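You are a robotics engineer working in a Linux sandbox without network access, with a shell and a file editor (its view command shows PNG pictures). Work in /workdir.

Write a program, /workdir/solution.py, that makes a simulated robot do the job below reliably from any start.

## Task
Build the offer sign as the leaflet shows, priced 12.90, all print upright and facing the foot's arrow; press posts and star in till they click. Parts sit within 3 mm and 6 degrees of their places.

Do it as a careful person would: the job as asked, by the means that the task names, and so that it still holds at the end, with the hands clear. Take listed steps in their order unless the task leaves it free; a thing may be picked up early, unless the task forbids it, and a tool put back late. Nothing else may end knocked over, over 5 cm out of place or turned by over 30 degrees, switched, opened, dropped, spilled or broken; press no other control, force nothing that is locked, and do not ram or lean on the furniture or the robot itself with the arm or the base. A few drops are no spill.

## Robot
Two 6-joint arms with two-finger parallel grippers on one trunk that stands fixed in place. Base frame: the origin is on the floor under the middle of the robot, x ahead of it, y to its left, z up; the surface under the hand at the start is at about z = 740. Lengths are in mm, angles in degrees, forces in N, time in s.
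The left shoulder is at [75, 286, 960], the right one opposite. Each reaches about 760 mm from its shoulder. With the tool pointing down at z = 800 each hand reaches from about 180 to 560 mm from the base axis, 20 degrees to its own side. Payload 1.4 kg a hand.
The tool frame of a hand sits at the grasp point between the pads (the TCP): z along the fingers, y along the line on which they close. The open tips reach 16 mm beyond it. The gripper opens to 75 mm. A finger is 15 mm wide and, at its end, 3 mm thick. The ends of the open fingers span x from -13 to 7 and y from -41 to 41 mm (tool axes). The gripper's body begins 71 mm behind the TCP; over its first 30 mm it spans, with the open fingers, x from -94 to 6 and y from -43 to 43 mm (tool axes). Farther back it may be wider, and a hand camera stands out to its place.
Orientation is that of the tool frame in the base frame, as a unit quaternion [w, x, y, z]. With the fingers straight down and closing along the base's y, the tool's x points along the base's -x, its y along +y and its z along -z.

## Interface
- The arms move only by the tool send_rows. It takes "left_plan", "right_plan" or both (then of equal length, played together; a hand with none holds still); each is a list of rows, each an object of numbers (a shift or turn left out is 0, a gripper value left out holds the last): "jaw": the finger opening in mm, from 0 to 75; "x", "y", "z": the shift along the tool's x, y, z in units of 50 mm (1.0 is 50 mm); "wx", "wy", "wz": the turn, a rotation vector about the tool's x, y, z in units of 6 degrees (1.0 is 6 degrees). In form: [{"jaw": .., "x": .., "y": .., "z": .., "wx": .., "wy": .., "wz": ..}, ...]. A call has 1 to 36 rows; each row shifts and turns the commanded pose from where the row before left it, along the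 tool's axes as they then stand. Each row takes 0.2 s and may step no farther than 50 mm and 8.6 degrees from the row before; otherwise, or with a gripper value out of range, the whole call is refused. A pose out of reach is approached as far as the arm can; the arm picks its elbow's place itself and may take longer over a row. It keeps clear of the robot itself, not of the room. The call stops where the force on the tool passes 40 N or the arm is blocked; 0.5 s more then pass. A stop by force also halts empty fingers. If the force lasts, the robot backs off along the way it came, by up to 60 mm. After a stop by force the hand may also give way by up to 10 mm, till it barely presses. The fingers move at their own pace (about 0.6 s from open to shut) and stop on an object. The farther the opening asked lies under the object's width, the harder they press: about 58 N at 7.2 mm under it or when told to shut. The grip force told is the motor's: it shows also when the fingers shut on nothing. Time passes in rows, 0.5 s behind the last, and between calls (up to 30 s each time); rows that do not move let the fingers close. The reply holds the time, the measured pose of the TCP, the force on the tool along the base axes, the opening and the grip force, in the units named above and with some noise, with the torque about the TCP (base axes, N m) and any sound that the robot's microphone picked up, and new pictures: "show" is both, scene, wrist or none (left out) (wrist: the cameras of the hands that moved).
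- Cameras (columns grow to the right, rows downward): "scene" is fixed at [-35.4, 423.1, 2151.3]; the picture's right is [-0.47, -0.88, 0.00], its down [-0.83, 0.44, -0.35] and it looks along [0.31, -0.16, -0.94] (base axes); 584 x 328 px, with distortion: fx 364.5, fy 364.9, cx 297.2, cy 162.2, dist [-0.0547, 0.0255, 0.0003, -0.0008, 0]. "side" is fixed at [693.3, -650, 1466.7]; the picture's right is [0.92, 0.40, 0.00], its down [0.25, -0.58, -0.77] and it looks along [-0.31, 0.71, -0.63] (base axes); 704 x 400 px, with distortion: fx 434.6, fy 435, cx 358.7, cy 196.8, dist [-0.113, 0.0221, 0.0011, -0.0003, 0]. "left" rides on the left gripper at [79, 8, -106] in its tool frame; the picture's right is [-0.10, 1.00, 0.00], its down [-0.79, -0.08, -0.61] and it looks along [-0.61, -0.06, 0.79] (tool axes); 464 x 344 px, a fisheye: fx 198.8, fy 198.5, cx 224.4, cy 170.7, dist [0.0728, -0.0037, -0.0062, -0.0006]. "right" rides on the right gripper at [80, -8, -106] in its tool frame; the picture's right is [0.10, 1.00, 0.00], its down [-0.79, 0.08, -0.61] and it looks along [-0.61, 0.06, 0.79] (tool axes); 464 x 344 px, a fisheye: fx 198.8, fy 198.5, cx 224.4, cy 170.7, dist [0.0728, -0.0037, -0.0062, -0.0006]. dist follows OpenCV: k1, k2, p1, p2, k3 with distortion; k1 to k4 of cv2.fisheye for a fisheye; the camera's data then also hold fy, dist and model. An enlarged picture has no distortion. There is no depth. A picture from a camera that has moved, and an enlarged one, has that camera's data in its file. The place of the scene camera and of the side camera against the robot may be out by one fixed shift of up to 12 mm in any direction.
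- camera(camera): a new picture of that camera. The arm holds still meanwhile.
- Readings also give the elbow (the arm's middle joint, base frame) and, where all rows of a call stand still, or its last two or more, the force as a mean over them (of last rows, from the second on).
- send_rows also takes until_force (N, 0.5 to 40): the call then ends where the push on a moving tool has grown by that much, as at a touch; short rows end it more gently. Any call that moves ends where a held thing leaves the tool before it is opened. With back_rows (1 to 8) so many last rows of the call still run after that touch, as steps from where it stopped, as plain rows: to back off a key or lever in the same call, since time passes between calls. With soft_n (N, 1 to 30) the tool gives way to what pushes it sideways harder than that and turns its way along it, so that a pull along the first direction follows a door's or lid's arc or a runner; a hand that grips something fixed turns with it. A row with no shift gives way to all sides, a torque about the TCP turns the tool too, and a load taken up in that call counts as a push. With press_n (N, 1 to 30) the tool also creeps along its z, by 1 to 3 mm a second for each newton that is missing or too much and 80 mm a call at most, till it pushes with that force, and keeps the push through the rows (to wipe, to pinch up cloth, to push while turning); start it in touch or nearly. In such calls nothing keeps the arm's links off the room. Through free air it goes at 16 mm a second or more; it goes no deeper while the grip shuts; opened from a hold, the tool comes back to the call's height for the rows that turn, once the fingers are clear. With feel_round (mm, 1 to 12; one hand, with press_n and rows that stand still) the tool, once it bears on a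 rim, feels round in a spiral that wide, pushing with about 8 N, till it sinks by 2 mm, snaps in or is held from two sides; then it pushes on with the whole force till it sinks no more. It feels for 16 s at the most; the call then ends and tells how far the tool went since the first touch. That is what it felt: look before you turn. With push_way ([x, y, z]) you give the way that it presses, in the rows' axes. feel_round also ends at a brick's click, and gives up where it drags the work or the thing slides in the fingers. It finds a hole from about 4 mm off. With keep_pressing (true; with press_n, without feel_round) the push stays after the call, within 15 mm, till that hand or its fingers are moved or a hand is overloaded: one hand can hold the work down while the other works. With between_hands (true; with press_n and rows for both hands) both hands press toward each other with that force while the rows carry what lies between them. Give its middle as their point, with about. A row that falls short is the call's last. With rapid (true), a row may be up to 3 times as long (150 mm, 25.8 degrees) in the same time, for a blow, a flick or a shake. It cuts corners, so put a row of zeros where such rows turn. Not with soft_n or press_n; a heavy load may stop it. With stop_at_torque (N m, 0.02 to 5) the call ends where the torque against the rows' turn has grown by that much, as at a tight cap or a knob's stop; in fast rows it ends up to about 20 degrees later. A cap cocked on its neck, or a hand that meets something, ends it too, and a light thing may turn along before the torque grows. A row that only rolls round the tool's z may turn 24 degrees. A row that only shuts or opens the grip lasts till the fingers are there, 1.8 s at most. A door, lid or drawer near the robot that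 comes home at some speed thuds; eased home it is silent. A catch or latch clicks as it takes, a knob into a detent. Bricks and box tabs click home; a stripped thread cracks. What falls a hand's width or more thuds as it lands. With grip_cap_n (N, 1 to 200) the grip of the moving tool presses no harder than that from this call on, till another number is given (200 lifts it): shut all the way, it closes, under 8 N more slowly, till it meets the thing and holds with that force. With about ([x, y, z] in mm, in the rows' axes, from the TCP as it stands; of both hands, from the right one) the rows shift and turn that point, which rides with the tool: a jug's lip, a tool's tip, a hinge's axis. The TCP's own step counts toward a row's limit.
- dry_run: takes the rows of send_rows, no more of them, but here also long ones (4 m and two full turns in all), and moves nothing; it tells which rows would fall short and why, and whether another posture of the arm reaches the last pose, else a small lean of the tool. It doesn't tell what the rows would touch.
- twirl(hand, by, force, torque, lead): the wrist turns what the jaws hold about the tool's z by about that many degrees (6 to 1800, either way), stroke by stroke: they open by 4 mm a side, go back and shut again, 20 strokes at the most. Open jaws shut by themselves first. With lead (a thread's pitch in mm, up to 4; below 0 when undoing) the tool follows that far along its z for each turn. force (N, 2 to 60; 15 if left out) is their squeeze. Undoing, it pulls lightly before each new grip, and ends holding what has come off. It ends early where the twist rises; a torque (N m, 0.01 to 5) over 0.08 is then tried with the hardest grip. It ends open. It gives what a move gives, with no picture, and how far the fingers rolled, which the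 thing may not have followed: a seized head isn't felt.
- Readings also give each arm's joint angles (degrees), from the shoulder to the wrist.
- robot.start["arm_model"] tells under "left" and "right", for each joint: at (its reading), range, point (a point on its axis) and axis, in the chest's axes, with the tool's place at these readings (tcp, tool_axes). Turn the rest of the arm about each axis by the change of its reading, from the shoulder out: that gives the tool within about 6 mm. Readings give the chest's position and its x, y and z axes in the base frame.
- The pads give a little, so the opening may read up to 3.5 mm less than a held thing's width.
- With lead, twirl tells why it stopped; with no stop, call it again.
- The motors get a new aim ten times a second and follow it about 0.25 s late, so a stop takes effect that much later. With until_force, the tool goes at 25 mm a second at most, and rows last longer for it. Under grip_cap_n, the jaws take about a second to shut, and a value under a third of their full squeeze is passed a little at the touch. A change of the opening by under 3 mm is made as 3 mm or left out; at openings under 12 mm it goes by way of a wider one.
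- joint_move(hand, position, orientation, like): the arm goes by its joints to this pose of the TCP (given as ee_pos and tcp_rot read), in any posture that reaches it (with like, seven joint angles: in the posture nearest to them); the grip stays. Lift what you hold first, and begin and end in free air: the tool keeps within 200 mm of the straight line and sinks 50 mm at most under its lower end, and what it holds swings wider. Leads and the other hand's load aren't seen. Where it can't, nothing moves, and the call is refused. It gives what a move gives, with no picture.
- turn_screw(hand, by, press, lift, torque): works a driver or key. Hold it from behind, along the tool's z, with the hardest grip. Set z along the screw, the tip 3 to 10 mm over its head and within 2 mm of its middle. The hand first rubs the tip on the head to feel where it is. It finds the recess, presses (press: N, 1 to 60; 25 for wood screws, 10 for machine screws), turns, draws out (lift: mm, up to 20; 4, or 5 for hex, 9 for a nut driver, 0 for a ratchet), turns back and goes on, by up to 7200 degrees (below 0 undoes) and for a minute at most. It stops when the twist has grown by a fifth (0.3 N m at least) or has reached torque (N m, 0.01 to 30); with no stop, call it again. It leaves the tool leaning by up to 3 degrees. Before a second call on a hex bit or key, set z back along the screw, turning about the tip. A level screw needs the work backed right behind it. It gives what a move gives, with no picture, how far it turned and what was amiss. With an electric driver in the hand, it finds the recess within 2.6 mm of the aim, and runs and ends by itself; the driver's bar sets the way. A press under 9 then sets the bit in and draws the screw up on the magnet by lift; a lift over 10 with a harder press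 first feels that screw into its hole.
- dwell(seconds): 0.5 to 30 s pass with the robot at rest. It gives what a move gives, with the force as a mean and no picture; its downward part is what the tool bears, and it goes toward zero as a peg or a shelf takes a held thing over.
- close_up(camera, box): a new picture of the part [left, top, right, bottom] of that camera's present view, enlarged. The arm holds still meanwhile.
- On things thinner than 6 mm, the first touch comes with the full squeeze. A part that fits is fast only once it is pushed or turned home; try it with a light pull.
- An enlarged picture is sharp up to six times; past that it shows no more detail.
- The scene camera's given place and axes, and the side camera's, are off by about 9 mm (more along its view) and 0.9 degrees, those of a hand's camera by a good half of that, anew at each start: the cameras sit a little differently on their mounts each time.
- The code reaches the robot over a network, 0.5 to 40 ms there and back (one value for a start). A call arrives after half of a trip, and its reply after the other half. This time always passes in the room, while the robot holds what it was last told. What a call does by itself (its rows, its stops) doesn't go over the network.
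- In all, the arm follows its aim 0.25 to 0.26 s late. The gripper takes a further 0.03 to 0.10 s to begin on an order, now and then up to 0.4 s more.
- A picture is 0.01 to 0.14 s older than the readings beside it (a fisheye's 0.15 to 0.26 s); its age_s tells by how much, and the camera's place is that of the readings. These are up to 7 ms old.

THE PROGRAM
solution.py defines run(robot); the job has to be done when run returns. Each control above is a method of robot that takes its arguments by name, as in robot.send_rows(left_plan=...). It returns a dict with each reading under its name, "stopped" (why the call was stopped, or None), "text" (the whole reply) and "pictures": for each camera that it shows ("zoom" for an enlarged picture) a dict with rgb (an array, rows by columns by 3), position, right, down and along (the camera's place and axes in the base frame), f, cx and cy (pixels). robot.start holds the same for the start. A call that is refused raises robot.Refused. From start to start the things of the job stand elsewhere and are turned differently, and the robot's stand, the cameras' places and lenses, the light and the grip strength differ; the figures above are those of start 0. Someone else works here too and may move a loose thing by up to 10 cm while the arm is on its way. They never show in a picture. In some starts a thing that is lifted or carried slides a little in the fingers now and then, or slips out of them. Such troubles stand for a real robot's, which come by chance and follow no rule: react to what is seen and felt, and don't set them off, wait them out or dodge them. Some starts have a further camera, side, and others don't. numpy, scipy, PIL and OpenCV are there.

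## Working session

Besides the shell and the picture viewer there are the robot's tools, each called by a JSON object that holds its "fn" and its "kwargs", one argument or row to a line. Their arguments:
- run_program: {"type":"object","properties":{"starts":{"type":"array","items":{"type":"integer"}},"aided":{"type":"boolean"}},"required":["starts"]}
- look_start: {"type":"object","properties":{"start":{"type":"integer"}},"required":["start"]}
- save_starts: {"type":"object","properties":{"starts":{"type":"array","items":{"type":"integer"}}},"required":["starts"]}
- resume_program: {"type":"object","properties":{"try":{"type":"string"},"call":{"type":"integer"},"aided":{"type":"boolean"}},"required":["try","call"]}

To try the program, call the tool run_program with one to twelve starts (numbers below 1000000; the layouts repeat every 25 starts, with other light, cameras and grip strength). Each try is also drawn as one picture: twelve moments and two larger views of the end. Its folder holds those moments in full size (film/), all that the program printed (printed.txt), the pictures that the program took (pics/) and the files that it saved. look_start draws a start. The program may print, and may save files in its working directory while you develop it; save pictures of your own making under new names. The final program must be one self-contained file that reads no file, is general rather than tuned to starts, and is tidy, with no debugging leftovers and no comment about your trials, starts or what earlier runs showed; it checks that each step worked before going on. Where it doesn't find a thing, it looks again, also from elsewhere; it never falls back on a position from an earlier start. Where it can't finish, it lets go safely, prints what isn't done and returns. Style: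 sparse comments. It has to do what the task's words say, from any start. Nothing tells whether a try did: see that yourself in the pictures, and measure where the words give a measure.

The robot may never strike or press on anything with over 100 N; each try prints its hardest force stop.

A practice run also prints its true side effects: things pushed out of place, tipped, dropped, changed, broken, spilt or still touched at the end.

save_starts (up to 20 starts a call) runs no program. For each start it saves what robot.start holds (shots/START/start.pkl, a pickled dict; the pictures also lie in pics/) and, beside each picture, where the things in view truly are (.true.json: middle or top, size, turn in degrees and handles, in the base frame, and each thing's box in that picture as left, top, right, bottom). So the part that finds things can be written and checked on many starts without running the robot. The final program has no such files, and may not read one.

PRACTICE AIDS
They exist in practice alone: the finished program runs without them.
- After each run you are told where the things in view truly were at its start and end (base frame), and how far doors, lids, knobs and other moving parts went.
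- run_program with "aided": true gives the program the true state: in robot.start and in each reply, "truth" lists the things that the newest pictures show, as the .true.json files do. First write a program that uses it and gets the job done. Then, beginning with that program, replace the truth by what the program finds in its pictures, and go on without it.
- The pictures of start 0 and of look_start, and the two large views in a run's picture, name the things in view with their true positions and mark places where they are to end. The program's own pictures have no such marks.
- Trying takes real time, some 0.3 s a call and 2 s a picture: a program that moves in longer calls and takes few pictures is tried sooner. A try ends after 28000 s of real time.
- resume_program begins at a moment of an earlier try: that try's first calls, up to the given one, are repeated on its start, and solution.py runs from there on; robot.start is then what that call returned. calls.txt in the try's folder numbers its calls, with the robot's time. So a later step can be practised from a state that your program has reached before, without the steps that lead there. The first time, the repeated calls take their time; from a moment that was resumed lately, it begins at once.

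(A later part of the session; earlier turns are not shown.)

```bash
cd /workdir && cat src/f_cell.py src/g_plan.py
```

```text
# ---------------------------------------------------------------- the work place: pictures, clearance, routes

def lens_curve(lens):
    """Distances from the axis in a pinhole picture and, for each, in this camera's own."""
    k = lens['dist']
    if lens.get('model') == 'fisheye':
        t = np.linspace(0, 1.45, 300)
        return np.tan(t), t * np.polyval([k[3], k[2], k[1], k[0], 1], t ** 2)
    r = np.linspace(0, 1.2, 300)
    return r, r * np.polyval([k[1], k[0], 1], r ** 2)


def rescale(xy, source, target):
    r = np.linalg.norm(xy, axis=-1, keepdims=True) + 1e-9
    return xy / r * np.interp(r, source, target)


def zoom_box(lens, points, least):
    """The box of the camera's picture whose enlargement shows these points (in the camera's axes)."""
    xy = np.clip(points[:, :2] / np.maximum(points[:, 2:], 10), -1.5, 1.5)
    middle, half = (xy.max(0) + xy.min(0)) / 2, np.maximum(np.ptp(xy, axis=0) / 2, least)
    want = np.array([middle - half, middle + half])
    straight, bent = lens_curve(lens)
    centre, size = np.array([lens['cx'], lens['cy']]), np.array(lens['rgb'].shape[1::-1])
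    box = rescale(want, straight, bent)
    for _ in range(6):
        got = rescale(np.array(list(itertools.product(*box.T))), bent, straight)
        box = box + rescale(want, straight, bent) - rescale(np.array([got.min(0), got.max(0)]), straight, bent)
    low, high = box * lens['f'] + centre
    low = np.clip(np.floor(low), 0, size - 12)
    return [int(v) for v in (*low, *np.clip(np.ceil(high), low + 12, size))]


def around(point, radius):
    return np.asarray(point, float) + radius * np.r_[np.eye(3), -np.eye(3)]


def outline(*frames):
    return np.concatenate([apply(f.pose, np.concatenate(f.shape.corners)) for f in frames])


def box_gap(P, M, boxes):
    local = apply(inv(M), P).astype(np.float32)
    gaps = []
    for middle, half in boxes:
        x, y, z = (np.abs(local - middle.astype(np.float32)) - half.astype(np.float32)).T
        outside = np.sqrt(np.maximum(x, 0) ** 2 + np.maximum(y, 0) ** 2 + np.maximum(z, 0) ** 2)
        gaps.append(outside + np.minimum(np.maximum(np.maximum(x, y), z), 0))
    return np.min(gaps, axis=0)


def gaps(P, r, things, reach=60, floor=TABLE):
    """For each set of balls, the room between them and the table and things; the larger balls get a wider berth."""
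    points = P.reshape(-1, 3).astype(np.float32)
    gap = points[:, 2] - floor
    for thing in things:
        corners = outline(thing)
        near = np.flatnonzero(np.all((points > corners.min(0) - reach - 50) & (points < corners.max(0) + reach + 50), axis=1))
        if len(near):
            gap[near] = np.minimum(gap[near], box_gap(points[near], thing.pose, thing.shape.boxes))
    return np.minimum((gap.reshape(P.shape[:-1]) - np.where(r > 12.5, r * 1.2, r)).min(-1), reach)


def hand_gaps(poses, opening, things, least=0):
    balls = hand_beads(opening)
    balls = balls[balls[:, 3] > least]
    return gaps(spread(poses, balls), balls[:, 3], things, 15)


def apart(P, r, Q, s):
    """For each set of balls, the least gap to any of the other sets."""
    mine, theirs = [(radii > 7) | (np.arange(len(radii)) % 6 == 0) for radii in (r, s)]
    between = cdist(P[:, mine].reshape(-1, 3), Q[:, theirs].reshape(-1, 3)) - np.tile(s[theirs], len(Q))
    return (between.min(1).reshape(len(P), -1) - r[mine]).min(1) - 12


STAND = Frame('stand', np.eye(4), Shape().block(-130, 164, -500, 500, 600, 861).block(-130, 125, -400, 400, 861, 895)
              .block(-200, 10, -70, 70, 895, 1800))
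PARK = np.array([75, -35, 125, 70, 0, 0])


class Cell:
    """The robot and what is known to stand round it."""

    def __init__(self, robot):
        self.robot, self.belief, self.things, self.clicks = robot, Belief(), [], 0
        self.rng = np.random.default_rng(1)
        self.left, self.right = self.arms = Arm(self, 'left'), Arm(self, 'right')
        self.lens = robot.start['pictures']['scene']
        self.camera = Frame('scene', camera_pose(self.lens))
        self.belief.loosen(self.camera, (9, 9, 12, 0.9, 0.9, 0.9))

    def call(self, name, **arguments):
        reply = getattr(self.robot, name)(**arguments)
        if 'left_ee_pos' in reply:
            for arm in self.arms:
                arm.read(reply)
        self.clicks += any(sound in str(reply.get('heard')) for sound in ('snap', 'click'))
        return reply

    def other(self, arm):
        return self.left if arm is self.right else self.right

    def hands(self):
        return [f for arm in self.arms for f in (arm.hand, *arm.fingers)]

    def family(self, thing):
        return [thing] + [t for t in self.things if thing in t.chain()[1:]]

    def without(self, *things):
        return [t for t in self.things if t not in things]

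    def picture(self, eye, points):
        """An enlarged view of these points, from a hand's camera or (with the cell as eye) from the scene camera."""
        box = zoom_box(eye.lens, apply(inv(eye.camera.pose), points), 0.08 if eye is self else 0.17)
        return View(self.call('close_up', camera=eye.camera.name, box=box)['pictures']['zoom'], eye.camera)

    def fit(self, jobs, tries=500):
        return Fit(self.belief, jobs, self.things + self.hands(), tries)

    def clearance(self, arm, q, opening=None, load=None, things=None, alone=False):
        """For each posture, the room round the arm and its load."""
        P, r = arm.balls(q, opening, load)
        gap = gaps(P, r, (self.without(arm.held) if things is None else things) + [STAND])
        upper, hand = arm.links(np.atleast_2d(q))[1], (r > 12.5) & (r < 35)
        spine = np.concatenate([spread(upper, beads((0, 0, 0), (0, 0, 180), 30)), upper[:, None, :3, 3] - [0, 0, 40]], axis=1)
        gap = np.minimum(gap, (np.linalg.norm(P[:, hand, None] - spine[:, None], axis=-1).min(2) - r[hand]).min(1) - 50)
        other = self.other(arm)
        return gap if alone else np.minimum(gap, apart(P, r, *other.balls(other.q)))

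    def route(self, arm, goal, opening=None, margin=22):
        """Postures that lead to the goal clear of everything, or None."""
        def space(q):
            return self.clearance(arm, q, opening, arm.load())

        def distance(a, b):
            return np.linalg.norm((a - b) * [7, 7, 5, 3, 3, 2], axis=-1)

        ends = np.array([arm.q, goal])
        tight = np.minimum(space(ends), margin) - 1.5

        def free(a, b):
            q = np.linspace(a, b, int(distance(a, b) / 14) + 2)
            return np.all(space(q) > np.minimum((tight[:, None] + 0.15 * distance(q, ends[:, None])).min(0), margin))

        if free(*ends):
            return [goal]
        hands = arm.links(ends)[-1]
        raised = np.concatenate([arm.posture(shift(z=z) @ hands) for z in (30, 60, 100, 150)])
        for count in (150, 500):
            mix = self.rng.uniform(0, 1, (count, 1))
            loose = ends[0] * mix + ends[1] * (1 - mix) + self.rng.normal([0, -14, -4, -8, 0, 0], [14, 18, 18, 22, 18, 18], (count, 6))
            loose = np.clip(loose, LOW, HIGH)
            nodes = np.r_[ends, raised[room(raised) > -1], loose[space(loose) > margin]]
            cost, checked = distance(nodes[:, None], nodes) + 30, set()
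            for _ in range(count):
                previous = dijkstra(cost, indices=1, return_predecessors=True)[1]
                path = [0]
                while path[-1] not in (1, -9999):
                    path.append(previous[path[-1]])
                if path[-1] != 1:
                    break
                for a, b in zip(path, path[1:]):
                    if (a, b) not in checked and not free(nodes[a], nodes[b]):
                        cost[a, b] = cost[b, a] = 0
                        break
                    checked.add((a, b))
                else:
                    return list(nodes[path[1:]])
        return None

    def travel(self, arm, goal, jaw=None):
        arm.resync()
        path = self.route(arm, goal, None if jaw is None else max(jaw, arm.opening))
        if path is None:
            raise Trouble(f'the {arm.side} arm found no free way')
        arm.follow(path, jaw=jaw, rest=2)

    def glide(self, arm, G, speed=14.0, **options):
        """Moves the hand straight to a pose."""
        here = arm.hand.pose
        count = int(norm(delta(here, G)) / 8) + 1
        path = arm.posture(np.array([blend(here, G, t) for t in np.arange(1, count + 1) / count]))
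        arm.follow(np.clip(path, LOW - 2, HIGH + 2), speed, **options)

    def settle(self, arm, G, tolerance=1.0, point=(0, 0, 0), tries=8):
        """Nudges the joints until a point of the hand lies where it does at G; tells how far off it stays."""
        for attempt in range(tries + 1):
            miss = norm((apply(G, point) - apply(arm.hand.pose, point)) * [1, 1, 0.6])
            change = arm.posture(G) - arm.q
            if (miss < tolerance and np.abs(change[3:]).max() < 1.0) or attempt == tries:
                return miss
            hang = arm.hang(arm.q)
            lead = arm.lead() - hang
            slack = np.sign(change) * np.clip(0.7 * FRICTION - np.sign(change) * lead, 0, 1.2 * FRICTION)
            arm.send([arm.q + hang + np.clip(lead + 0.7 * change + slack * (np.abs(change) > 0.2), -2.5, 2.5)])

    def park(self, arm):
        goal = PARK * [1 if arm is self.left else -1, 1, 1, 1, 1, 1]
        if np.abs(arm.q - goal).max() > 5:
            self.travel(arm, goal)

    def viewpoints(self, arm, points, ways, busy=None):
        """Postures, the best first, in which the camera sees the points from about one of these directions.

        busy: postures that the other arm is going to take."""
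        middle, count = (points.max(0) + points.min(0)) / 2, 12000
        ways = np.array(ways) / np.linalg.norm(ways, axis=1)[:, None]
        d = ways[self.rng.integers(len(ways), size=count)] + self.rng.normal(0, 0.5, (count, 3))
        d /= np.linalg.norm(d, axis=1)[:, None]
        stretch, askance = self.rng.uniform(1, 2.4, count), self.rng.uniform(-35, 35, count)
        side = cross(d, self.rng.normal(size=(count, 3)))
        side /= np.linalg.norm(side, axis=1)[:, None]
        C = np.tile(np.eye(4), (count, 1, 1))
        C[:, :3] = np.dstack([side, cross(side, d), -d, middle + d * stretch[:, None] * max(140, 0.7 * norm(np.ptp(points, axis=0)))])
        q = arm.posture(C @ spin(0, self.rng.uniform(-36, -12, count)) @ spin(1, askance) @ inv(arm.camera.local))
        merit = (d @ ways.T).max(1) - 0.2 * stretch - (askance / 90) ** 2 - np.abs(q - arm.q).sum(1) / 2000
        order = np.array([k for k in np.argsort(-merit) if room(q[k]) > 3 and d[k, 2] > 0.1], int)
        other, safe = self.other(arm), []
        Q, s = other.balls(other.q if busy is None else np.vstack([other.q, busy]))
        while len(order) and len(safe) < 30:
            batch, order = order[:80], order[80:]
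            gap = np.minimum(self.clearance(arm, q[batch], load=arm.load(), alone=True), apart(*arm.balls(q[batch]), Q, s))
            merit[batch] -= np.maximum(60 - gap, 0) / 100
            safe += list(batch[gap > 32])
        for k in safe:
            eye = C[k, :3, 3]
            length = np.linalg.norm(points - eye, axis=1)
            depth = cast(eye, (points - eye) / length[:, None], self.things + [other.hand, *other.fingers])[0]
            blocked = (cdist(np.linspace(eye, middle, 12), Q[0][s > 16]) - s[s > 16]).min() < 5
            merit[k] -= 0.7 * np.mean(depth < length - 25) + blocked
        return list(q[sorted(safe, key=lambda k: -merit[k])])

    def face(self, arm, points, ways, busy=None):
        """Takes the arm to a viewpoint, if it finds one."""
        for q in self.viewpoints(arm, points, ways, busy)[:3]:
            if self.route(arm, q):
                self.travel(arm, q)
                return True
        return False
# ---------------------------------------------------------------- how to take each part and bring it to its seat

PAD = np.array([-1.0, 0, 8])
SPARE = 18


def grips(xs, zs, pitches, yaws=(0, 180)):
    """Hand poses, in a part's axes, that bring the middle of the pads to these places."""
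    return many(lambda x, z, pitch, yaw: tool((x, 0, z), yaw, pitch) @ shift(*-PAD), xs, zs, pitches, yaws)


def width_in(grip, size):
    return float(np.round(np.abs(grip[:2, 1]) @ size))


class Kind(NamedTuple):
    grips: np.ndarray
    size: tuple  # between the pads, along x and y
    end: tuple  # half sizes of the end that enters
    lean: tuple  # how far one corner of that end is dipped to lead the way, along x and y
    aside: tuple  # how far from the walls that corner is set down
    rolls: tuple  # how far askew the fingers may take it, if it stands out of reach otherwise
    weight: float
    clicks: bool = False


ROLLS = (0, -3, 3, -6, 6, -9, 9, -13, 13)
POST_KIND = Kind(grips([0], (70, 95, 120, 145, 172), (0, 30, 45, 60, 75), (0, 90, 180, 270)), (24, 18), (12, 9), (6, 8), (4, 4), (0,), 1.6, True)
SLAT_KIND = Kind(grips((-40, -20, 0, 20, 40), [32], range(-40, 41, 10)), (0, 5), (99.5, 0), (2.5, 0), (2.5, 0), ROLLS, 0.5)
CASSETTE_KIND = SLAT_KIND._replace(grips=grips(range(-10, 31, 5), [14], range(-15, 16, 5), [180]), size=(0, 18), weight=0.9)
CASSETTE_KIND = CASSETTE_KIND._replace(grips=np.r_[CASSETTE_KIND.grips, turn(z=180) @ CASSETTE_KIND.grips])
TILE_KIND = Kind(grips((-7, 0, 7), [58.5], (-35, -25, -12, 0, 12, 20, 25, 32)), (0, 5), (19, 2.5), (3, 12), (2.6, 2.6), ROLLS, 0.1)
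RAIL_KIND = Kind(grips((-30, 0, 30), [12.5], range(-30, 31, 10)), (0, 22), (0, 0), (0, 0), (0, 0), range(-28, 29, 4), 1.0)
STAR_KIND = Kind(grips([0], (52, 64), range(-60, 61, 10)), (0, 5), (15, 2.5), (5, 12), (4, 2.6), ROLLS, 0.2, True)


def leaned(kind, corner, height, aside=1.0, lean=1.0):
    """A part's pose over the mouth that it enters, with the leading corner at this height."""
    (x, y), (along, across) = corner * kind.aside * aside, corner * kind.lean * lean
    return shift(-x, -y, height) @ turn(-across, along, about=np.r_[corner * kind.end, 0])


def ease(degrees):
    """The worth of being this far from the joints' limits."""
    return np.where(degrees < -1, -np.inf, np.minimum(degrees, 14) / 2 - 1.5 * np.maximum(4 - degrees, 0))


def leeway(gap):
    """The worth of a gap round the hand."""
    return np.where(gap < 1, -np.inf, np.minimum(gap, 10) / 2 - np.maximum(4 - gap, 0))


def backed(G, distance, along_fingers):
    return G @ shift(z=-distance) if along_fingers else shift(z=distance) @ G


def hidden(M, kind, G, things):
    """The share of a part's end that these things hide from the camera of the hand at G."""
    eye = apply(G, (80, 0, -106))
    d = apply(M, [(x * kind.end[0], y, z) for x in (-0.8, 0, 0.8) for y in (-4, 4) for z in (8, 20)]) - eye
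    length = np.linalg.norm(d, axis=1)
    return np.mean(cast(eye, d / length[:, None], things)[0] < length - 12)


class Way(NamedTuple):
    merit: float
    arm: Arm
    take: np.ndarray  # the hand in the part's axes as it takes it
    grip: np.ndarray  # and as it holds it
    seat: np.ndarray  # the part in the foot's axes
    corner: np.ndarray
    short: float  # how far over the seat the hand has to stop


class Step:
    """One part's place in the sign, and every way in which a hand can put it there."""

    def __init__(self, part, kind, seats, mouth, built):
        self.part, self.kind, self.seats, self.depth = part, kind, seats, mouth - seats[0][2, 3]
        self.sideways, self.done = kind is POST_KIND, False
        corners = np.array(list(itertools.product(*[(-1.0, 1.0) if lean else (0.0,) for lean in kind.lean])))
        self.lane = [(0, 25)]
        if kind is TILE_KIND:  # it comes down clear of its neighbour, and leads with the corner by the ear or the decimal point
            x = seats[0][0, 3]
            corners = corners[corners[:, 0] == np.sign(x) * np.sign(abs(x) - 45)]
            self.lane = [(-np.sign(x) * 6, height) for height in (62, 24)]
        alone = [Frame('part', flat(0, 0, 0, TABLE + 300), part.shape)]
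        heights = np.r_[0:48:3, 48:self.depth:10]
        self.rows, self.keys, self.values = [], [], []
        for seat, (index, grip) in itertools.product(seats, enumerate(kind.grips)):
            width, S = width_in(grip, kind.size), flat(0, 0, 0) @ seat
            own = hand_gaps(alone[0].pose @ grip, width + 12, alone, 12.5)
            lowered = many(lambda z: S @ shift(z=z) @ grip, heights[heights <= self.depth])
            down = np.minimum(hand_gaps(lowered, width + 12, built), hand_gaps(lowered, width, built))
            first = np.flatnonzero(np.r_[True, down < min(down[-1], 4)])[-1]
            if own < 2 or down[-1] < 1 or heights[first] > (40 if self.depth > 100 else 0):
                continue
            for corner in corners:
                keys = np.array([S @ shift(x, 0, self.depth) @ leaned(kind, corner, z) @ grip for x, z in (self.lane[0], (0, -3))]
                                + [S @ shift(z=heights[first]) @ grip])
                gap = min(hand_gaps(keys, width, built).min(), down[first:].min(), own + 2)
                self.rows.append((index, seat, corner, heights[first]))
                self.keys.append(shift(z=-TABLE) @ keys)
                self.values.append(leeway(gap) - 0.1 * heights[first] - 8 * hidden(keys[1] @ inv(grip), kind, keys[1], built))
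        self.keys, self.indices = np.array(self.keys), np.array([row[0] for row in self.rows])
        pads, pitches = spread(kind.grips, PAD[None])[:, 0], np.arccos(-kind.grips[:, 2, 2]) / DEG
        self.values = self.values - (0.03 * pitches + 0.03 * np.abs(pads[:, 0]) + 0.03 * pads[:, 2])[self.indices]

    def takes(self, cell, arm, ignore=()):
        """For each grip, how well this arm can take the part where it stands, and the hand's pose for it."""
        kind, here = self.kind, self.part.pose
        takes = np.array([[turn(x=roll, about=apply(grip, PAD)) @ grip for roll in kind.rolls] for grip in kind.grips])
        G = here @ takes
        q = arm.posture(np.stack([G, backed(G, 40, self.sideways), shift(z=25) @ G], axis=2))
        rolls = np.abs(kind.rolls)
        merit = ease(room(q).min(-1) + 3) - (0.15 * rolls if kind is RAIL_KIND else 0.5 * rolls + 0.05 * rolls ** 2)
        things, worth, best = cell.without(self.part, *ignore), np.full(len(takes), -np.inf), merit.argmax(1)
        for k, grip in enumerate(kind.grips):
            for r in np.argsort(-merit[k])[:5]:
                if merit[k, r] + 5 > worth[k]:
                    gap = cell.clearance(arm, q[k, r], width_in(grip, kind.size) + SPARE, things=things, alone=True).min()
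                    if merit[k, r] + leeway(gap) > worth[k]:
                        worth[k], best[k] = merit[k, r] + leeway(gap), r
        return worth, takes[np.arange(len(best)), best]

    def merits(self, arm, taking, feet):
        """For each pose of the foot, the merit of each row."""
        static = self.values + taking[self.indices]
        merits, rows = np.full((len(feet), len(static)), -np.inf), np.flatnonzero(np.isfinite(static))
        for k in range(0, len(feet) if len(rows) else 0, 100):
            q = arm.posture(feet[k:k + 100, None, None] @ self.keys[rows][:, ::2])
            merits[k:k + 100, rows] = static[rows] + ease(room(q).min(-1))
        return merits

    def best(self, cell, foot, offers, things):
        """The best way that is also clear of these things, given each arm's takes; or None."""
        ways = []
        for arm, (taking, takes) in offers.items():
            merits = self.merits(arm, taking, foot[None])[0]
            for k in np.argsort(-merits)[:40]:
                if np.isfinite(merits[k]) and (not ways or merits[k] + 5 > max(way.merit for way in ways)):
                    index, seat, corner, short = self.rows[k]
                    gap = cell.clearance(arm, arm.posture(foot @ self.keys[k]), 30, things=things, alone=True).min()
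                    ways.append(Way(merits[k] + leeway(gap / 2), arm, takes[index], self.kind.grips[index], seat, corner, short))
        return max((way for way in ways if np.isfinite(way.merit)), key=lambda way: way.merit, default=None)


# ---------------------------------------------------------------- sliding the foot to where both arms can work on it

SLIDING_FORCE = 11.5
SOLE = np.array(list(itertools.product(span(105, 5), span(30, 3), [0])))
SOCKET_GRIPS = grips((-SOCKET_X, SOCKET_X), [22.5], (-12, 0, 12, 24, 36, 48), (0, 90, 180, 270))
SOCKET_SIZE = (36, 30)


def footprint(shape):
    middle, half = shape.boxes[0]
    x, y = np.meshgrid(span(half[0], 2 + int(half[0] / 8)), span(half[1], 2 + int(half[1] / 8)))
    edge = (np.abs(x) == half[0]) | (np.abs(y) == half[1]) | (half[1] > 20) & (np.abs(x) % 40 < 8)
    return np.c_[x[edge], y[edge], np.full(edge.sum(), 9.0)]


def ground_gaps(poses, shape, things, table):
    """For a thing lying in each of these poses, the room to the other things and to the table's edge."""
    P = spread(poses, footprint(shape))
    gap = inset(table, P) + 12
    for thing in things:
        if thing.parent is None:
            gap = np.minimum(gap, box_gap(P.reshape(-1, 3), thing.pose, thing.shape.boxes[:1]).reshape(gap.shape))
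    return gap.min(-1)


def planar(M):
    return np.r_[M[:2, 3], yaw_of(M)]


def effort(a, b):
    return np.hypot(np.linalg.norm((a - b)[..., :2], axis=-1), 2.0 * wrap(a - b)[..., 2])


def slide(*places):
    """Poses along straight stretches between places on the table."""
    path = [places[0]]
    for goal in places[1:]:
        d = np.r_[(goal - path[-1])[:2], wrap(goal[2] - path[-1][2])]
        path += list(path[-1] + d * np.linspace(0, 1, int(effort(goal, path[-1]) / 8) + 2)[1:, None])
    return np.array([flat(*p) for p in path])


def sliding_strain(arm, q, F, onward):
    """The joints' lead that overcomes the foot's friction on its way from one pose to the next."""
    P = apply(F, SOLE)
    v = apply(onward, SOLE) - P
    forces = SLIDING_FORCE * v / (np.linalg.norm(v, axis=1)[:, None] + 1e-6) / len(P)
    return arm.strain(forces.sum(0), F[:3, 3], cross(P - F[:3, 3], forces).sum(0) / 1000, q)


def best_stroke(cell, path, things):
    """The arm and grip on a socket that take the foot farthest along a path, and how far."""
    best = (-np.inf, None, None, 0)
    for arm in cell.arms:
        Q = arm.posture(path[None] @ SOCKET_GRIPS[:, None])
        above = arm.posture(shift(z=45) @ path[0] @ SOCKET_GRIPS)
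        for grip, q, over in zip(SOCKET_GRIPS, Q, above):
            count = np.argmin(np.r_[room(q) > 3, False]) if room(over) > 0 else 0
            bonus = 2 * min(0.95, -grip[2, 2])
            if count > 1 and count + bonus > best[0]:
                aims = q[:count - 1] + [sliding_strain(arm, *a) for a in zip(q[:count - 1], path, path[1:])]
                gap = cell.clearance(arm, q[:count], width_in(grip, SOCKET_SIZE) + 20, things=things, alone=True)
                free = (room(aims) > -5) & (gaps(*arm.balls(aims), [STAND], floor=0) > 0)
                count = np.argmin(np.r_[np.r_[True, free] & (gap > 6), False])
                if count > 1 and count + bonus > best[0]:
                    best = (count + bonus, arm, grip, count)
    return best[1:]


def slide_path(cell, foot, goal, things, table):
    """A clear path for the foot that the arms can take it along, or None."""
    start = planar(foot.pose)
    middles = np.array(list(itertools.product(range(300, 700, 45), range(-180, 271, 45), start[2] + np.arange(0, 360, 25.7))))
    middles = middles[np.argsort(effort(start, middles) + effort(middles, goal))][:500]
    least = min(ground_gaps(foot.pose, FOOT, things, table) - 2, 18)
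    paths = itertools.chain([slide(start, goal)], (slide(start, middle, goal) for middle in middles))
    clear = (p for p in paths if np.all(ground_gaps(p, FOOT, things, table) > np.minimum(least + np.arange(len(p)) / 2, 18)))
    for path in itertools.islice(clear, 50):
        rest = path
        for _ in range(4):
            count = best_stroke(cell, rest, things)[2]
            if count == len(rest):
                return path
            if count < 4:
                break
            rest = rest[count - 2:]
    return None


def foot_places(cell, foot, steps, things, table, ignore):
    """Places for the foot, the best first, at which every part can be brought to its seat."""
    places = np.array([planar(foot.pose)] + list(itertools.product(range(270, 520, 25), range(-150, 226, 25), range(0, 360, 10))))
    feet = np.array([flat(*p) for p in places])
    gap = ground_gaps(feet, FOOT, things, table)
    loss = 0.03 * effort(places, places[0]) + 0.05 * np.maximum(70 - gap, 0) + np.where(gap < 22, np.inf, 0)
    offers = {step: {arm: step.takes(cell, arm, ignore) for arm in cell.arms} for step in steps}
    for step in steps[::-1]:
        alive = np.flatnonzero(loss < np.inf)
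        merit = np.max([step.merits(arm, taking, feet[alive]).max(1) for arm, (taking, _) in offers[step].items()], axis=0)
        if np.isfinite(merit).any():
            loss[alive] += (merit.max() - merit) ** 2 / 4
            loss[loss > loss.min() + 60] = np.inf
    order = []
    for k in np.argsort(loss)[:np.isfinite(loss).sum()]:
        if len(order) < 40 and np.all(effort(places[order], places[k]) > 28):
            order.append(k)
    for step in steps:
        ways = [step.best(cell, feet[k], offers[step], things) for k in order]
        merit = np.array([way.merit if way else -40 for way in ways])
        loss[order] += (merit.max(initial=-40) - merit) ** 2 / 8
    return places[sorted(order, key=lambda k: loss[k])]
```

```bash
cd /workdir && cat src/h_job.py src/i_build.py; cat src/dbg.py ex/e6.py
```

```text
# ---------------------------------------------------------------- keeping track of the things

PRICE = '1290'
NAME_Z, CASSETTE_Z, HEADER_Z, RAIL_Z = 34.0, 76.0, 152.0, SOCKET_FLOOR + POST_TOP
POCKET_FLOOR, SLOT_FLOOR = CASSETTE_Z + 8, RAIL_Z + 6
SURVEY = np.array([[-4, -9, 106, 63, 0, 0], [-30, 14, 72, 74, 14, 55], [-8, 3, 89, 72, -18, -58], [-36, 14, 80, 50, 0, -3]])
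BANDS = ((-520, -60), (-150, 300), (200, 660))
UNKNOWN = Frame('unknown', shift(z=TABLE), Shape().block(180, 900, -600, 700, 0, 215))
LOOSE, SEATED = np.array([1, 1, 0, 0, 0, 0.3]), np.array([0.4, 0.4, 0.3, 0.8, 0.5, 0.4])


class Stock(Cell):
    def __init__(self, robot):
        super().__init__(robot)
        self.leaflet, self.foot = Frame('leaflet', np.eye(4), LEAFLET), Frame('foot', np.eye(4), FOOT)
        self.rail, self.cassette = Frame('top rail', np.eye(4), RAIL), Frame('price cassette', np.eye(4), CASSETTE)
        slats, tiles, posts = self.blocks = [Frame(name + ' block', np.eye(4), shape) for name, shape in
                                             (('slat', SLAT_BLOCK), ('tile', TILE_BLOCK), ('post', POST_BLOCK))]
        self.name, self.header, self.star = [Frame(name, shift(0, y, 8), shape, slats) for name, y, shape in
                                             (('name slat', 0, NAME), ('header slat', 55, HEADER), ('star', -55, STAR))]
        self.tiles = [Frame('tile', shift(x, y, 8), TILE, tiles) for y in (-32, 32) for x in (-70, 0, 70)]
        self.posts = [Frame('post', shift(x, 0, 8), POST, posts) for x in (-40, 40)]
        self.missing = [self.leaflet, self.foot, *self.blocks, self.rail, self.cassette,
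                        self.name, self.header, self.star, *self.tiles, *self.posts]
        for part in self.missing[7:]:
            self.belief.loosen(part, SEATED)
        self.things, self.table, self.seats = [UNKNOWN], None, {}

    def overview(self):
        for arm in self.arms:
            self.park(arm)
        return [self.picture(self, np.array(list(itertools.product((180, 880), band, (TABLE, TABLE + 60))))) for band in BANDS]

    def panorama(self, arm):
        return self.picture(arm, apply(arm.camera.pose, [(-110, -110, 100), (110, 30, 100)]))

    def search(self, views):
        """Looks in these views for the things that are missing."""
        plan = Plan(views, self.hands())
        for thing in [t for t in self.missing if t.parent is None]:
            family = [t for t in self.missing if thing in t.chain()]
            found = plan.find(family, [t for t in self.without(UNKNOWN) if t.parent is None])
            if found is not None:
                either_way = thing in (self.cassette, self.rail, *self.blocks[1:])
                thing.local = found @ turn(z=180) if either_way and found[0, 1] < 0 else found
                self.belief.loosen(thing, 40 * LOOSE, keep=0)
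                self.things, self.missing = self.things + family, [t for t in self.missing if t not in family]
        if not self.missing:
            self.things = self.without(UNKNOWN)
        fit = self.fit([(view, self.without(UNKNOWN)) for view in views], tries=0)
        fit.accept()
        trace(fit, 'search')

    def tour(self, arm):
        """Lets a hand's camera see the table from several postures, which also shows where the hand truly is."""
        side = 1 if arm is self.left else -1
        for q in SURVEY * [side, 1, 1, 1, side, side]:
            if self.route(arm, q):
                self.travel(arm, q)
                view = self.panorama(arm)
                fit = self.fit([(view, self.without(UNKNOWN))], 1500)
                trace(fit, 'tour')
                fit.accept() if fit.support(*self.things) > 0.3 else fit.undo()
                if self.missing:
                    self.search([view])
        self.park(arm)

    def survey(self):
        views = self.overview()
        self.search(views)
        for arm in self.arms:
            view = self.picture(arm, apply(arm.hand.pose, [(5, 62, -50), (5, -62, -50), (-30, 0, 35)]))
            fit = self.fit([(view, arm.fingers)], 1500)
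            trace(fit, 'mount')
            fit.accept()
            self.tour(arm)
        if self.missing:
            raise Trouble('not found: ' + ', '.join(t.name for t in self.missing))
        self.table = Plan(views, self.hands()).table()

    def take_stock(self):
        """Looks the table over, and searches anew for whatever has been moved."""
        views = self.overview()
        fit = self.fit([(view, self.things) for view in views], tries=0)
        trace(fit, 'stock')
        moved = [t for t in self.things if t.parent is None and fit.weakest(t) < 0.3]
        if not moved:
            return fit.accept()
        fit.undo()
        before = {t: planar(t.pose) for t in moved}
        self.missing = [part for thing in moved for part in self.family(thing)]
        self.things = self.without(*self.missing) + [UNKNOWN]
        try:
            self.search(views)
            for arm in self.arms:
                if self.missing and not arm.held:
                    self.tour(arm)
        finally:
            log('stock', [(t.name, t in self.missing, planar(t.pose) - p) for t, p in before.items()])
            self.things, self.missing = self.without(UNKNOWN) + self.missing, []

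    def read_tiles(self):
        """Which tile shows which figure."""
        block, figures = self.blocks[1], {}
        points = outline(*self.tiles)
        for way in ((0, -1, 1), (0.5, -1, 1.5), (-0.5, -1, 0.8)):
            for arm in sorted(self.arms, key=lambda arm: norm(arm.base[:3, 3] - block.pose[:3, 3])):
                if self.face(arm, points, [block.pose[:3, :3] @ way]):
                    view = self.picture(arm, points)
                    fit = self.fit([(view, self.family(block))])
                    trace(fit, 'tiles')
                    fit.accept()
                    figures.update({read_figure(view, tile.pose): tile for tile in self.tiles})
                    self.park(arm)
                    break
            if set(PRICE) <= set(figures):
                return figures
        raise Trouble('the figures of the price were not all found')

    def list_steps(self, figures):
        def both(x, z):
            return [shift(x, 0, z), shift(x, 0, z) @ turn(z=180)]

        listed = [(post, POST_KIND, both(x, SOCKET_FLOOR), SOCKET_TOP) for post, x in zip(self.posts, (-SOCKET_X, SOCKET_X))]
        listed += [(self.name, SLAT_KIND, [shift(z=NAME_Z)], RAIL_Z), (self.cassette, CASSETTE_KIND, [shift(z=CASSETTE_Z)], RAIL_Z)]
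        listed += [(figures[PRICE[k]], TILE_KIND, [shift(POCKETS[k], 0, POCKET_FLOOR)], CASSETTE_Z + 24) for k in (0, 3, 1, 2)]
        listed += [(self.header, SLAT_KIND, [shift(z=HEADER_Z)], RAIL_Z), (self.rail, RAIL_KIND, both(0, RAIL_Z), RAIL_Z + 12),
                   (self.star, STAR_KIND, [shift(z=SLOT_FLOOR)], RAIL_Z + 18)]
        built, self.steps = [Frame('foot', flat(0, 0, 0), FOOT)], []
        for part, kind, seats, mouth in listed:
            self.steps.append(Step(part, kind, seats, mouth, built))
            built = built + [Frame(part.name, flat(0, 0, 0) @ seats[0], part.shape)]
# ---------------------------------------------------------------- the job

IN_HAND, SLIP = np.array([1.5, 0.25, 1.5, 0.3, 1.0, 0.3]), np.array([2, 0.1, 2, 0.1, 1.5, 0.1])


class Job(Stock):
    def look(self, eyes, points, *subjects, tag=''):
        """Fits what these cameras see round the points, provided that each group of subjects is there."""
        fit = self.fit([(self.picture(eye, points), self.things) for eye in eyes])
        trace(fit, tag)
        for group in subjects:
            if fit.support(*group) < 0.25 or fit.weakest(group[0]) < 0.12:
                fit.undo()
                raise Trouble(f'the {group[0].name} is not where it was')
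        fit.accept()

    def grasp(self, arm, thing, grip, width, sideways=False):
        """Shuts the hand on a thing, at a pose given in the thing's axes."""
        def goal(back=0):
            return backed(thing.pose @ grip, back, sideways)

        self.travel(arm, np.clip(arm.posture(goal(40)), LOW, HIGH), jaw=width + SPARE)
        self.look([arm], around(apply(goal(), PAD), 110), self.family(thing.chain()[-1]), tag='near')
        self.glide(arm, goal(24), rest=3)
        self.look([arm], around(apply(goal(), PAD), 45), [thing], tag='close')
        self.settle(arm, goal(24), 2.5, PAD, 3)
        self.glide(arm, goal(), 6, free=False)
        self.settle(arm, goal(), 1.2, PAD, 3)
        log('grasp miss', delta(goal(), arm.hand.pose))
        arm.hold(3, jaw=0)
        log('shut', arm.opening, delta(goal(), arm.hand.pose))
        if abs(arm.opening - width + 0.7) > 2:
            raise Trouble(f'the {thing.name} is not between the fingers')

    def release(self, arm, extra=12, sideways=False, back=40):
        arm.weight = 0.0
        arm.relax()
        G = arm.hand.pose
        if arm.held:
            arm.held.attach(None)
            arm.held = None
        arm.hold(3, jaw=min(arm.opening + extra, 75))
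        self.settle(arm, G, 3, PAD, 2)
        self.glide(arm, backed(G, back, sideways), 8, free=False, rest=2)

    def drag(self, arm, grip, path):
        """Slides the foot along a path, held by a socket."""
        foot = self.foot
        self.grasp(arm, foot, grip, width_in(grip, SOCKET_SIZE))
        foot.attach(arm.hand)
        arm.held = foot
        for attempt in range(3):
            path = path if attempt == 0 else slide(planar(foot.pose), planar(path[-1]))
            q = arm.posture(path @ inv(foot.local))
            strains = np.array([sliding_strain(arm, *a) for a in zip(q, path, path[1:])])
            arm.bear(0.7 * strains[0], 4, 0)
            arm.play(q[1:], (1 + GIVE) * strains, 2)
            arm.relax()
            log('drag', planar(foot.pose), planar(path[-1]), 'tilt %.1f z %.1f' % (tilt_of(foot.pose), foot.pose[2, 3]), arm.force)
            if effort(planar(foot.pose), planar(path[-1])) < 10:
                break
        self.release(arm, SPARE)
        foot.local = flat(*planar(foot.pose))
        self.belief.loosen(foot, 7 * LOOSE, keep=0)
        self.glide(arm, shift(z=40) @ arm.hand.pose, rest=3)
        self.look([arm], outline(foot), [foot], tag='foot')
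        log('foot', planar(foot.pose), truths().get('sign foot', [{}])[0].get('centre'))

    def place_foot(self):
        foot, things = self.foot, self.without(self.foot, self.rail)
        for goal in foot_places(self, foot, self.steps, things, self.table, [foot])[:12]:
            path = slide_path(self, foot, goal, things, self.table)
            if path is not None:
                break
        else:
            raise Trouble('there is no way to bring the foot within reach')
        log('foot goal', goal)
        for _ in range(8):
            if effort(planar(foot.pose), goal) < 15:
                return
            path = slide_path(self, foot, goal, things, self.table)
            if path is None:
                raise Trouble('the foot has no free way')
            self.clear_way(path)
            arm, grip, count = best_stroke(self, path, self.without(foot))
            if arm is None:
                raise Trouble('the foot is out of reach')
            self.park(self.other(arm))
            self.drag(arm, grip, path[:count])

    def clear_way(self, path):
        """Lays the rail aside if it is in the way of the foot or of the work round it."""
        rail, step = self.rail, self.steps[-2]
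        swept = [Frame('foot', M, FOOT) for M in path[::-2]]
        if ground_gaps(rail.pose, RAIL, swept, self.table - [0, 0, 99]) > 15 and ground_gaps(rail.pose, RAIL, swept[:1], self.table - [0, 0, 99]) > 35:
            return
        places = many(flat, range(220, 700, 20), range(-500, 560, 20), range(0, 360, 20))
        places = places[inset(self.table, spread(places, footprint(RAIL)[::6])).min(1) > 15]
        gap = ground_gaps(places, RAIL, self.without(rail), self.table)
        places, gap = places[gap > 20], gap[gap > 20]
        gap = np.minimum(gap, ground_gaps(places, RAIL, swept, self.table) - 5)
        gap = np.minimum(gap, ground_gaps(places, RAIL, swept[:1], self.table) - 25)
        places, gap = places[gap > 15], gap[gap > 15]
        options = []
        for arm in self.arms:
            taking, takes = step.takes(self, arm)
            for k in np.argsort(-taking)[:3]:
                q = arm.posture(np.stack([places @ takes[k], shift(z=40) @ places @ takes[k]], axis=1))
                merit = taking[k] + ease(room(q).min(1)) + np.minimum(gap, 60) / 8 - np.abs(q[:, 0] - arm.posture(rail.pose @ takes[k])).sum(1) / 100
                merit -= 0.2 * np.arccos(-takes[k][2, 2]) / DEG
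                options += [(merit[i] + leeway(self.clearance(arm, q[i], 40, things=self.without(rail), alone=True).min() / 2), arm, takes[k], places[i])
                            for i in np.argsort(-merit)[:20]]
        merit, arm, grip, place = max(options, key=lambda option: option[0], default=(-np.inf, None, None, None))
        if not np.isfinite(merit):
            raise Trouble('there is no room to lay the rail aside')
        log('rail to', planar(place), arm.side, merit)
        self.park(self.other(arm))
        self.pick(arm, step, grip, grip)
        self.travel(arm, arm.posture(shift(z=25) @ place @ inv(rail.local)))
        self.glide(arm, shift(z=-3) @ place @ inv(rail.local), 6, free=False)
        self.release(arm, SPARE)
        rail.local = flat(*planar(rail.pose))
        self.belief.loosen(rail, 5 * LOOSE, keep=0)
        self.look([arm], outline(rail), [rail], tag='rail')

    def pick(self, arm, step, take, grip):
        part = step.part
        self.grasp(arm, part, take, width_in(grip, step.kind.size), step.sideways)
        rise = shift(z=45) @ arm.hand.pose
        off = delta(take, inv(part.pose) @ arm.hand.pose) * [1, 0, 1, 0, 1, 0]
        part.parent, part.local, arm.held = arm.hand, inv(grip @ step_(off)), part
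        self.belief.loosen(part, np.abs(np.kron(np.eye(2), grip[:3, :3])) @ IN_HAND, keep=0)
        arm.weight = step.kind.weight
        arm.bear(0, 2, 0)
        self.glide(arm, rise, 6, free=False, rest=3)
        log('lifted', arm.opening, delta(rise, arm.hand.pose))
        self.look([arm], outline(part), [part], tag='held')
        log('in hand', delta(inv(grip), part.local))

    def choose(self, step):
        offers = {arm: step.takes(self, arm) for arm in self.arms}
        way = step.best(self, self.foot.pose, offers, [t for t in self.without(step.part) if self.foot not in t.chain()])
        if way is None:
            raise Trouble(f'no hand can bring the {step.part.name} to its seat')
        p = apply(way.grip, PAD)
        log("==", step.part.name, way.arm.side, 'm%.0f x%.0f z%.0f yaw%.0f p%.0f r%.0f s%.0f' % (way.merit, p[0], p[2], np.degrees(np.arctan2(-way.grip[0, 1], way.grip[1, 1])),
            np.degrees(np.arccos(-way.grip[2, 2])), norm(delta(way.take, way.grip)[3:]), way.short), way.corner)
        return way

    def mouth(self, step, way):
        """The part's pose as its end is level with the mouth that it enters."""
        host = self.host(step)
        return host.pose @ inv(self.seats.get(host, np.eye(4))) @ way.seat @ shift(z=step.depth)

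    def host(self, step):
        return self.cassette if step.kind is TILE_KIND else self.rail if step.kind is STAR_KIND else self.foot

    def over(self, step, way, height, aside=1.0, lean=1.0, twist=0.0, x=0.0):
        """The hand's pose that holds the part over its mouth."""
        swing = shift(x) @ turn(z=twist, about=np.r_[way.corner * step.kind.end, 0])
        return self.mouth(step, way) @ swing @ leaned(step.kind, way.corner, height, aside, lean) @ inv(step.part.local)

    def tip(self, step, way):
        """How far the leading corner is beyond the two walls that it is to meet, and how deep in the mouth."""
        corner = np.r_[way.corner * step.kind.end, 0]
        return (apply(inv(self.mouth(step, way)) @ step.part.pose, corner) - corner) * np.r_[way.corner + (way.corner == 0), -1]

    def watch(self, step, way):
        """Brings the other hand's camera to bear on the mouth; tells the points to look at and the cameras that see them."""
        arm, part, watcher = way.arm, step.part, self.other(way.arm)
        half = np.maximum(part.shape.boxes[0][1] * [1, 1, 0], 18) + 12
        points = apply(self.mouth(step, way), half * np.array(list(itertools.product((-1, 1), repeat=3))))
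        busy = arm.posture(np.array([self.over(step, way, way.short - step.depth, 0, 0), self.over(step, way, 0)]))
        side = arm.hand.pose[:3, 1] * [1, 1, 0]
        return [arm] + [watcher] * self.face(watcher, points, [side + 0.55 * EZ, -side + 0.55 * EZ], busy), points

    def hover(self, step, way, eyes, points, x, height, tolerance):
        """Brings the part's leading corner to a place over the mouth, by sight."""
        arm, part = way.arm, step.part
        for _ in range(3):
            tip = apply(part.local, np.r_[way.corner * step.kind.end, 0])
            self.glide(arm, self.over(step, way, height, x=x), 5, free=False)
            miss = self.settle(arm, self.over(step, way, height, x=x), tolerance / 2, tip, 5)
            arm.hold(2)
            before = self.tip(step, way)
            self.look(eyes, np.r_[points, around(apply(arm.hand.pose, tip), 10)], [part], tag='mouth')
            off = apply(arm.hand.pose, tip) - apply(self.over(step, way, height, x=x), tip)
            log('hover', height, 'miss %.1f' % miss, 'seen', self.tip(step, way) - before, 'at', self.tip(step, way), 'hand', delta(inv(way.grip), part.local))
            if norm(off[:2]) < tolerance:
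                break

    def guide(self, step, way, *stages):
        """Leads the part through stages: rows, height, share of the way aside and of the lean, twist, pull to each wall, push down."""
        arm, M = way.arm, self.mouth(step, way)
        rows = np.concatenate([np.linspace(a[1:], b[1:], b[0] + 1)[1:] for a, b in zip(stages, stages[1:])])
        G = np.array([self.over(step, way, *row[:4]) for row in rows])
        q, tip = arm.posture(G), spread(G @ step.part.local, np.r_[way.corner * step.kind.end, 0] * rows[-1, 2:3] * [[1]])[:, 0]
        forces = np.c_[rows[:, 4:6] * way.corner, -rows[:, 6]] @ M[:3, :3].T
        arm.play(q, arm.strain(forces, tip, q=q))
        log('  guide', *['%g' % v for v in stages[-1][1:]], self.tip(step, way), self.tipstate(step, way)[3:])
        return self.tip(step, way)

    def tipstate(self, step, way):
        return delta(self.mouth(step, way), step.part.pose)

    def enter(self, step, way):
        """Sets the leading corner into the mouth, draws it to the walls and stands the part up; tells if it went in."""
        above = (0, 6, 1, 1, 0, 0, 0, 0)
        if not step.kind.lean[1]:
            tip = self.guide(step, way, above, (6, -5, 1, 1, 0, 0, 0, 0), (5, -5, 0, 1, 0, 0.8, 0, 0), (8, -8, 0, 0, 0, 0.8, 0, 1))
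            return -self.tipstate(step, way)[2] > 4.5 and np.abs(tip[:2]).max() < 5
        stage, pull = (2, -3, 1, 1, 0, 0, 0, 1.5), np.array([1.0, 1.0])
        tip = self.guide(step, way, above, (6, -3, 1, 1, 0, 0, 0, 0), stage)
        for _ in range(3):
            if tip[2] < -3 or tip[:2].max() > 4 or np.any(tip[:2] < -4 - np.array(step.kind.aside)):
                return False
            lightly, firmly = (5, -2, 0, 1, 0, *pull, 0.3), (3, -6, 0, 1, 0, *pull, 2)
            tip, stage = self.guide(step, way, stage, lightly, firmly), firmly
            if tip[2] > 3:
                break
            pull += 0.8 * (tip[:2] < 0)
        if np.abs(tip[:2]).max() > 4.5:
            return False
        tip = self.guide(step, way, stage, (8, -7, 0, 0, 0, 0.8, 0.8, 2.5))
        for twist in (2, -2):
            if tip[2] < 5:
                tip = self.guide(step, way, *[(4, -8, 0, 0, t, 0.6, 0.6, 2) for t in (0, twist, 0)])
        return tip[2] > 5 and np.abs(tip[:2]).max() < 5

    def press(self, step, way):
        clicks = self.clicks
        for force in (8, 13, 17, 20, 23, 26):
            way.arm.bear(way.arm.strain(-force * EZ, step.part.pose[:3, 3]), 3)
            if self.clicks > clicks:
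                log('click at', force)
                return True
        return False

    def mount(self, step, way):
        arm, part = way.arm, step.part
        self.travel(arm, arm.posture(self.over(step, way, step.lane[0][1], x=step.lane[0][0])))
        eyes, points = self.watch(step, way)
        DBG['eyes'] = eyes, points
        for attempt in range(4):
            self.belief.loosen(part, np.abs(np.kron(np.eye(2), way.grip[:3, :3])) @ SLIP)
            self.look(eyes, np.r_[points, outline(part)], [part], self.family(self.foot), tag='hover')
            if len(step.lane) > 1:
                for x, height in step.lane[attempt > 0:]:
                    self.glide(arm, self.over(step, way, height, x=x), 5, free=False)
                    self.settle(arm, self.over(step, way, height, x=x), 2, tries=3)
                self.hover(step, way, eyes, points, 0, height - 4, 2)
            self.hover(step, way, eyes, points, 0, 6, 1.5)
            if self.enter(step, way):
                break
            arm.relax()
            self.glide(arm, shift(z=20) @ arm.hand.pose, 5, free=False, rest=3)
        else:
            raise Trouble(f'the {part.name} does not go in')
        start, end = -self.tip(step, way)[2], way.short - step.depth
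        self.guide(step, way, (0, start, 0, 0, 0, 0, 0, 1), (3 + int(abs(end - start) / 6), end, 0, 0, 0, 0, 0, 0.5),
                   (3, end, 0, 0, 0, 0, 0, 0 if way.short else 3))
        if step.kind.clicks and not self.press(step, way):
            raise Trouble(f'the {part.name} does not click')
        self.release(arm, 12, step.sideways, 40 if step.sideways else 25)
        host = self.host(step)
        part.parent, part.local = host, inv(self.seats.get(host, np.eye(4))) @ way.seat
        self.seats[part] = way.seat
        self.belief.loosen(part, SEATED / 8 if step.kind.clicks else SEATED, keep=0)
        self.look(eyes, outline(part), [part], tag='seated')
        if part in (self.cassette,): rectify(self, eyes, part)
        log('seated', delta(way.seat, inv(self.foot.pose) @ part.pose))

    def do(self, step):
        if not any(arm.held is step.part for arm in self.arms):
            step.way = self.choose(step)
            self.park(self.other(step.way.arm))
            self.pick(step.way.arm, step, step.way.take, step.way.grip)
        self.mount(step, step.way)
        step.done = True

    def retreat(self, arm):
        """Takes a hand, with the part that it may hold, out of whatever it is at."""
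        arm.relax()
        if arm.held is self.foot:
            self.release(arm, SPARE)
            self.foot.local = flat(*planar(self.foot.pose))
        elif arm.held and arm.opening < 2:
            raise Dropped(f'the {arm.held.name} was dropped')
        elif not arm.held and self.clearance(arm, arm.q)[0] < 10:
            arm.hold(3, jaw=min(arm.opening + 12, 75))
        for _ in range(8):
            if self.clearance(arm, arm.q, load=arm.load(), alone=True)[0] < 15:
                self.glide(arm, shift(z=25) @ arm.hand.pose, 8, free=False)

    def persist(self, action, *arguments):
        for left in range(4, -1, -1):
            try:
                return action(*arguments)
            except (Trouble, self.robot.Refused) as trouble:
                say('TROUBLE', trouble)
                if not left:
                    raise
            for arm in self.arms:
                self.retreat(arm)
            self.take_stock()


class Dropped(Exception):
    pass


step_ = step
# ---- development only
import pickle, time, io, base64, zlib, traceback
np.set_printoptions(precision=1,suppress=True,linewidth=200)
def overlay(view,targets,scene,scale=1.5,gap=5):
    e=Edges(view,targets,scene,[],gap)
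    im=cv2.resize(view.rgb[:,:,::-1],None,fx=scale,fy=scale,interpolation=cv2.INTER_CUBIC)
    for u in e.uv: cv2.circle(im,tuple(np.rint(((u+.5)*scale-.5)*8).astype(int).tolist()),6,(255,0,255),-1,cv2.LINE_AA,3)
    return im
DBG=dict(n=0,calls=0,t=0,reply=None,truth=None,log=open('log.txt','w'))
def log(*a):
    print(f"[{DBG['calls']} {DBG['t']:.0f}s]",*a,file=DBG['log'],flush=True)
def say(*a): log(*a); print(f"[{DBG['calls']} {DBG['t']:.0f}s]",*a)
def trace(F,tag=''):
    n=DBG['n']+1
    for v,t in F.jobs:
        DBG['n']+=1; cv2.imwrite(f"o_{DBG['n']:03d}_{tag}_{v.camera.name}.jpg",overlay(v,t,F.scene),[1,88])
    seen=[t for t in dict.fromkeys(F.targets) if F.targets.count(t)>=10]
    log(f'  fit#{n}',tag,'d%.1f'%norm(F.state),' '.join('%s %.0f/%.0f'%(t.name[:4]+t.name[4:].partition(' ')[2][:1],100*F.support(t),100*F.weakest(t)) for t in seen))
_call=Cell.call
def call(self,name,**a):
    r=_call(self,name,**a); DBG['calls']+=1; DBG['t']=r.get('time_s',DBG['t']); DBG['reply']=r
    if r.get('truth'): DBG['truth']=r['truth']
    extra=[l[:250] for l in r['text'].splitlines() if l.strip() and 'allow a turn' not in l and not l.startswith(('time_s','left_','right_','chest','picture','zoom'))] if name!='close_up' else []
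    if r['stopped'] or extra: log('   !',name,r['stopped'],extra)
    return r
Cell.call=call
def truths():
    T={}
    for t in DBG['truth'] or []: T.setdefault(t['name'],[]).append(t)
    return T
def _globals():
    return {k:v for k,v in globals().items() if isinstance(v,(type,Shape,Kind,Frame)) and (not isinstance(v,type) or v.__module__==Frame.__module__)}
def checkpoint(job,tag,extra=None):
    ids={id(v):k for k,v in _globals().items()}; ids[id(job.robot)]='robot'; ids[id(FINGERS[0])]='F0'; ids[id(FINGERS[1])]='F1'
    class P(pickle.Pickler):
        def persistent_id(s,o):
            if isinstance(o,np.ndarray) and o.dtype==np.uint8 and o.ndim==3: return 'rgb %d %d'%o.shape[:2]
            return ids.get(id(o))
    b=io.BytesIO(); steps=job.__dict__.pop('steps',None)
    P(b).dump((job,dict(extra or {},t=DBG['t']),DBG['calls']))
    if steps is not None: job.steps=steps
    open(f"ck_{DBG['calls']:04d}_{tag}.b64",'w').write(base64.b64encode(zlib.compress(b.getvalue())).decode())
def restore(robot,text):
    G=_globals(); G.update(robot=robot,F0=FINGERS[0],F1=FINGERS[1])
    class U(pickle.Unpickler):
        def persistent_load(s,k): return np.zeros([int(v) for v in k.split()[1:]]+[3],np.uint8) if k.startswith('rgb ') else G[k]
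    job,extra,DBG['calls']=U(io.BytesIO(zlib.decompress(base64.b64decode(text)))).load()
    return job,extra

def snap(j,tag):
    eyes,points=DBG['eyes']; e=eyes[-1]
    v=j.picture(e,points); DBG['n']+=1; cv2.imwrite(f"o_{DBG['n']:03d}_{tag}_{e.side}.jpg",overlay(v,j.things,j.things+j.hands()),[1,88])

def rectify(j,eyes,part):
    v=j.picture(eyes[-1],outline(part)); P=np.concatenate(part.shape.corners); lo,hi=P.min(0)-6,P.max(0)+6; k=7 if hi[0]<60 else 5
    sg=np.sign(apply(inv(part.pose),v.camera.pose[:3,3])[1])
    x,z=np.meshgrid(np.arange(lo[0],hi[0],1/k),np.arange(hi[2],lo[2],-1/k)); y=sg*(2.5 if hi[0]<60 else 9)
    im=sample(v.rgb,v.project(apply(part.pose,np.dstack([x,0*x+y,z])))[0])[:,:,::-1].copy()
    for e in part.shape.edges:
        if abs(e[:,1]-y).max()<.1: cv2.line(im,*[(int((p[0]-lo[0])*k),int((hi[2]-p[2])*k)) for p in e],(255,0,255),1)
    cv2.imwrite('rect_%s.png'%part.name.split()[-1],im)
def run(robot):
    try:
        if 'CKS' in globals():
            j,e=resumed(robot); j.figures=e['figs']
            for st in j.steps: st.done=st.part in j.seats
        else:
            j=Job(robot); j.survey(); j.figures=j.persist(j.read_tiles); j.list_steps(j.figures); checkpoint(j,'survey',dict(figs=j.figures))
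        if not j.seats and not getattr(j,'placed',0): j.take_stock(); j.persist(j.place_foot); j.placed=1
        for k,st in enumerate(j.steps):
            if not st.done: checkpoint(j,'step%d'%k,dict(figs=j.figures)); j.persist(j.do,st)
        say('DONE')
    except Trouble as e: say('GAVE UP',e)
    except Exception: say(traceback.format_exc()[-400:])
```

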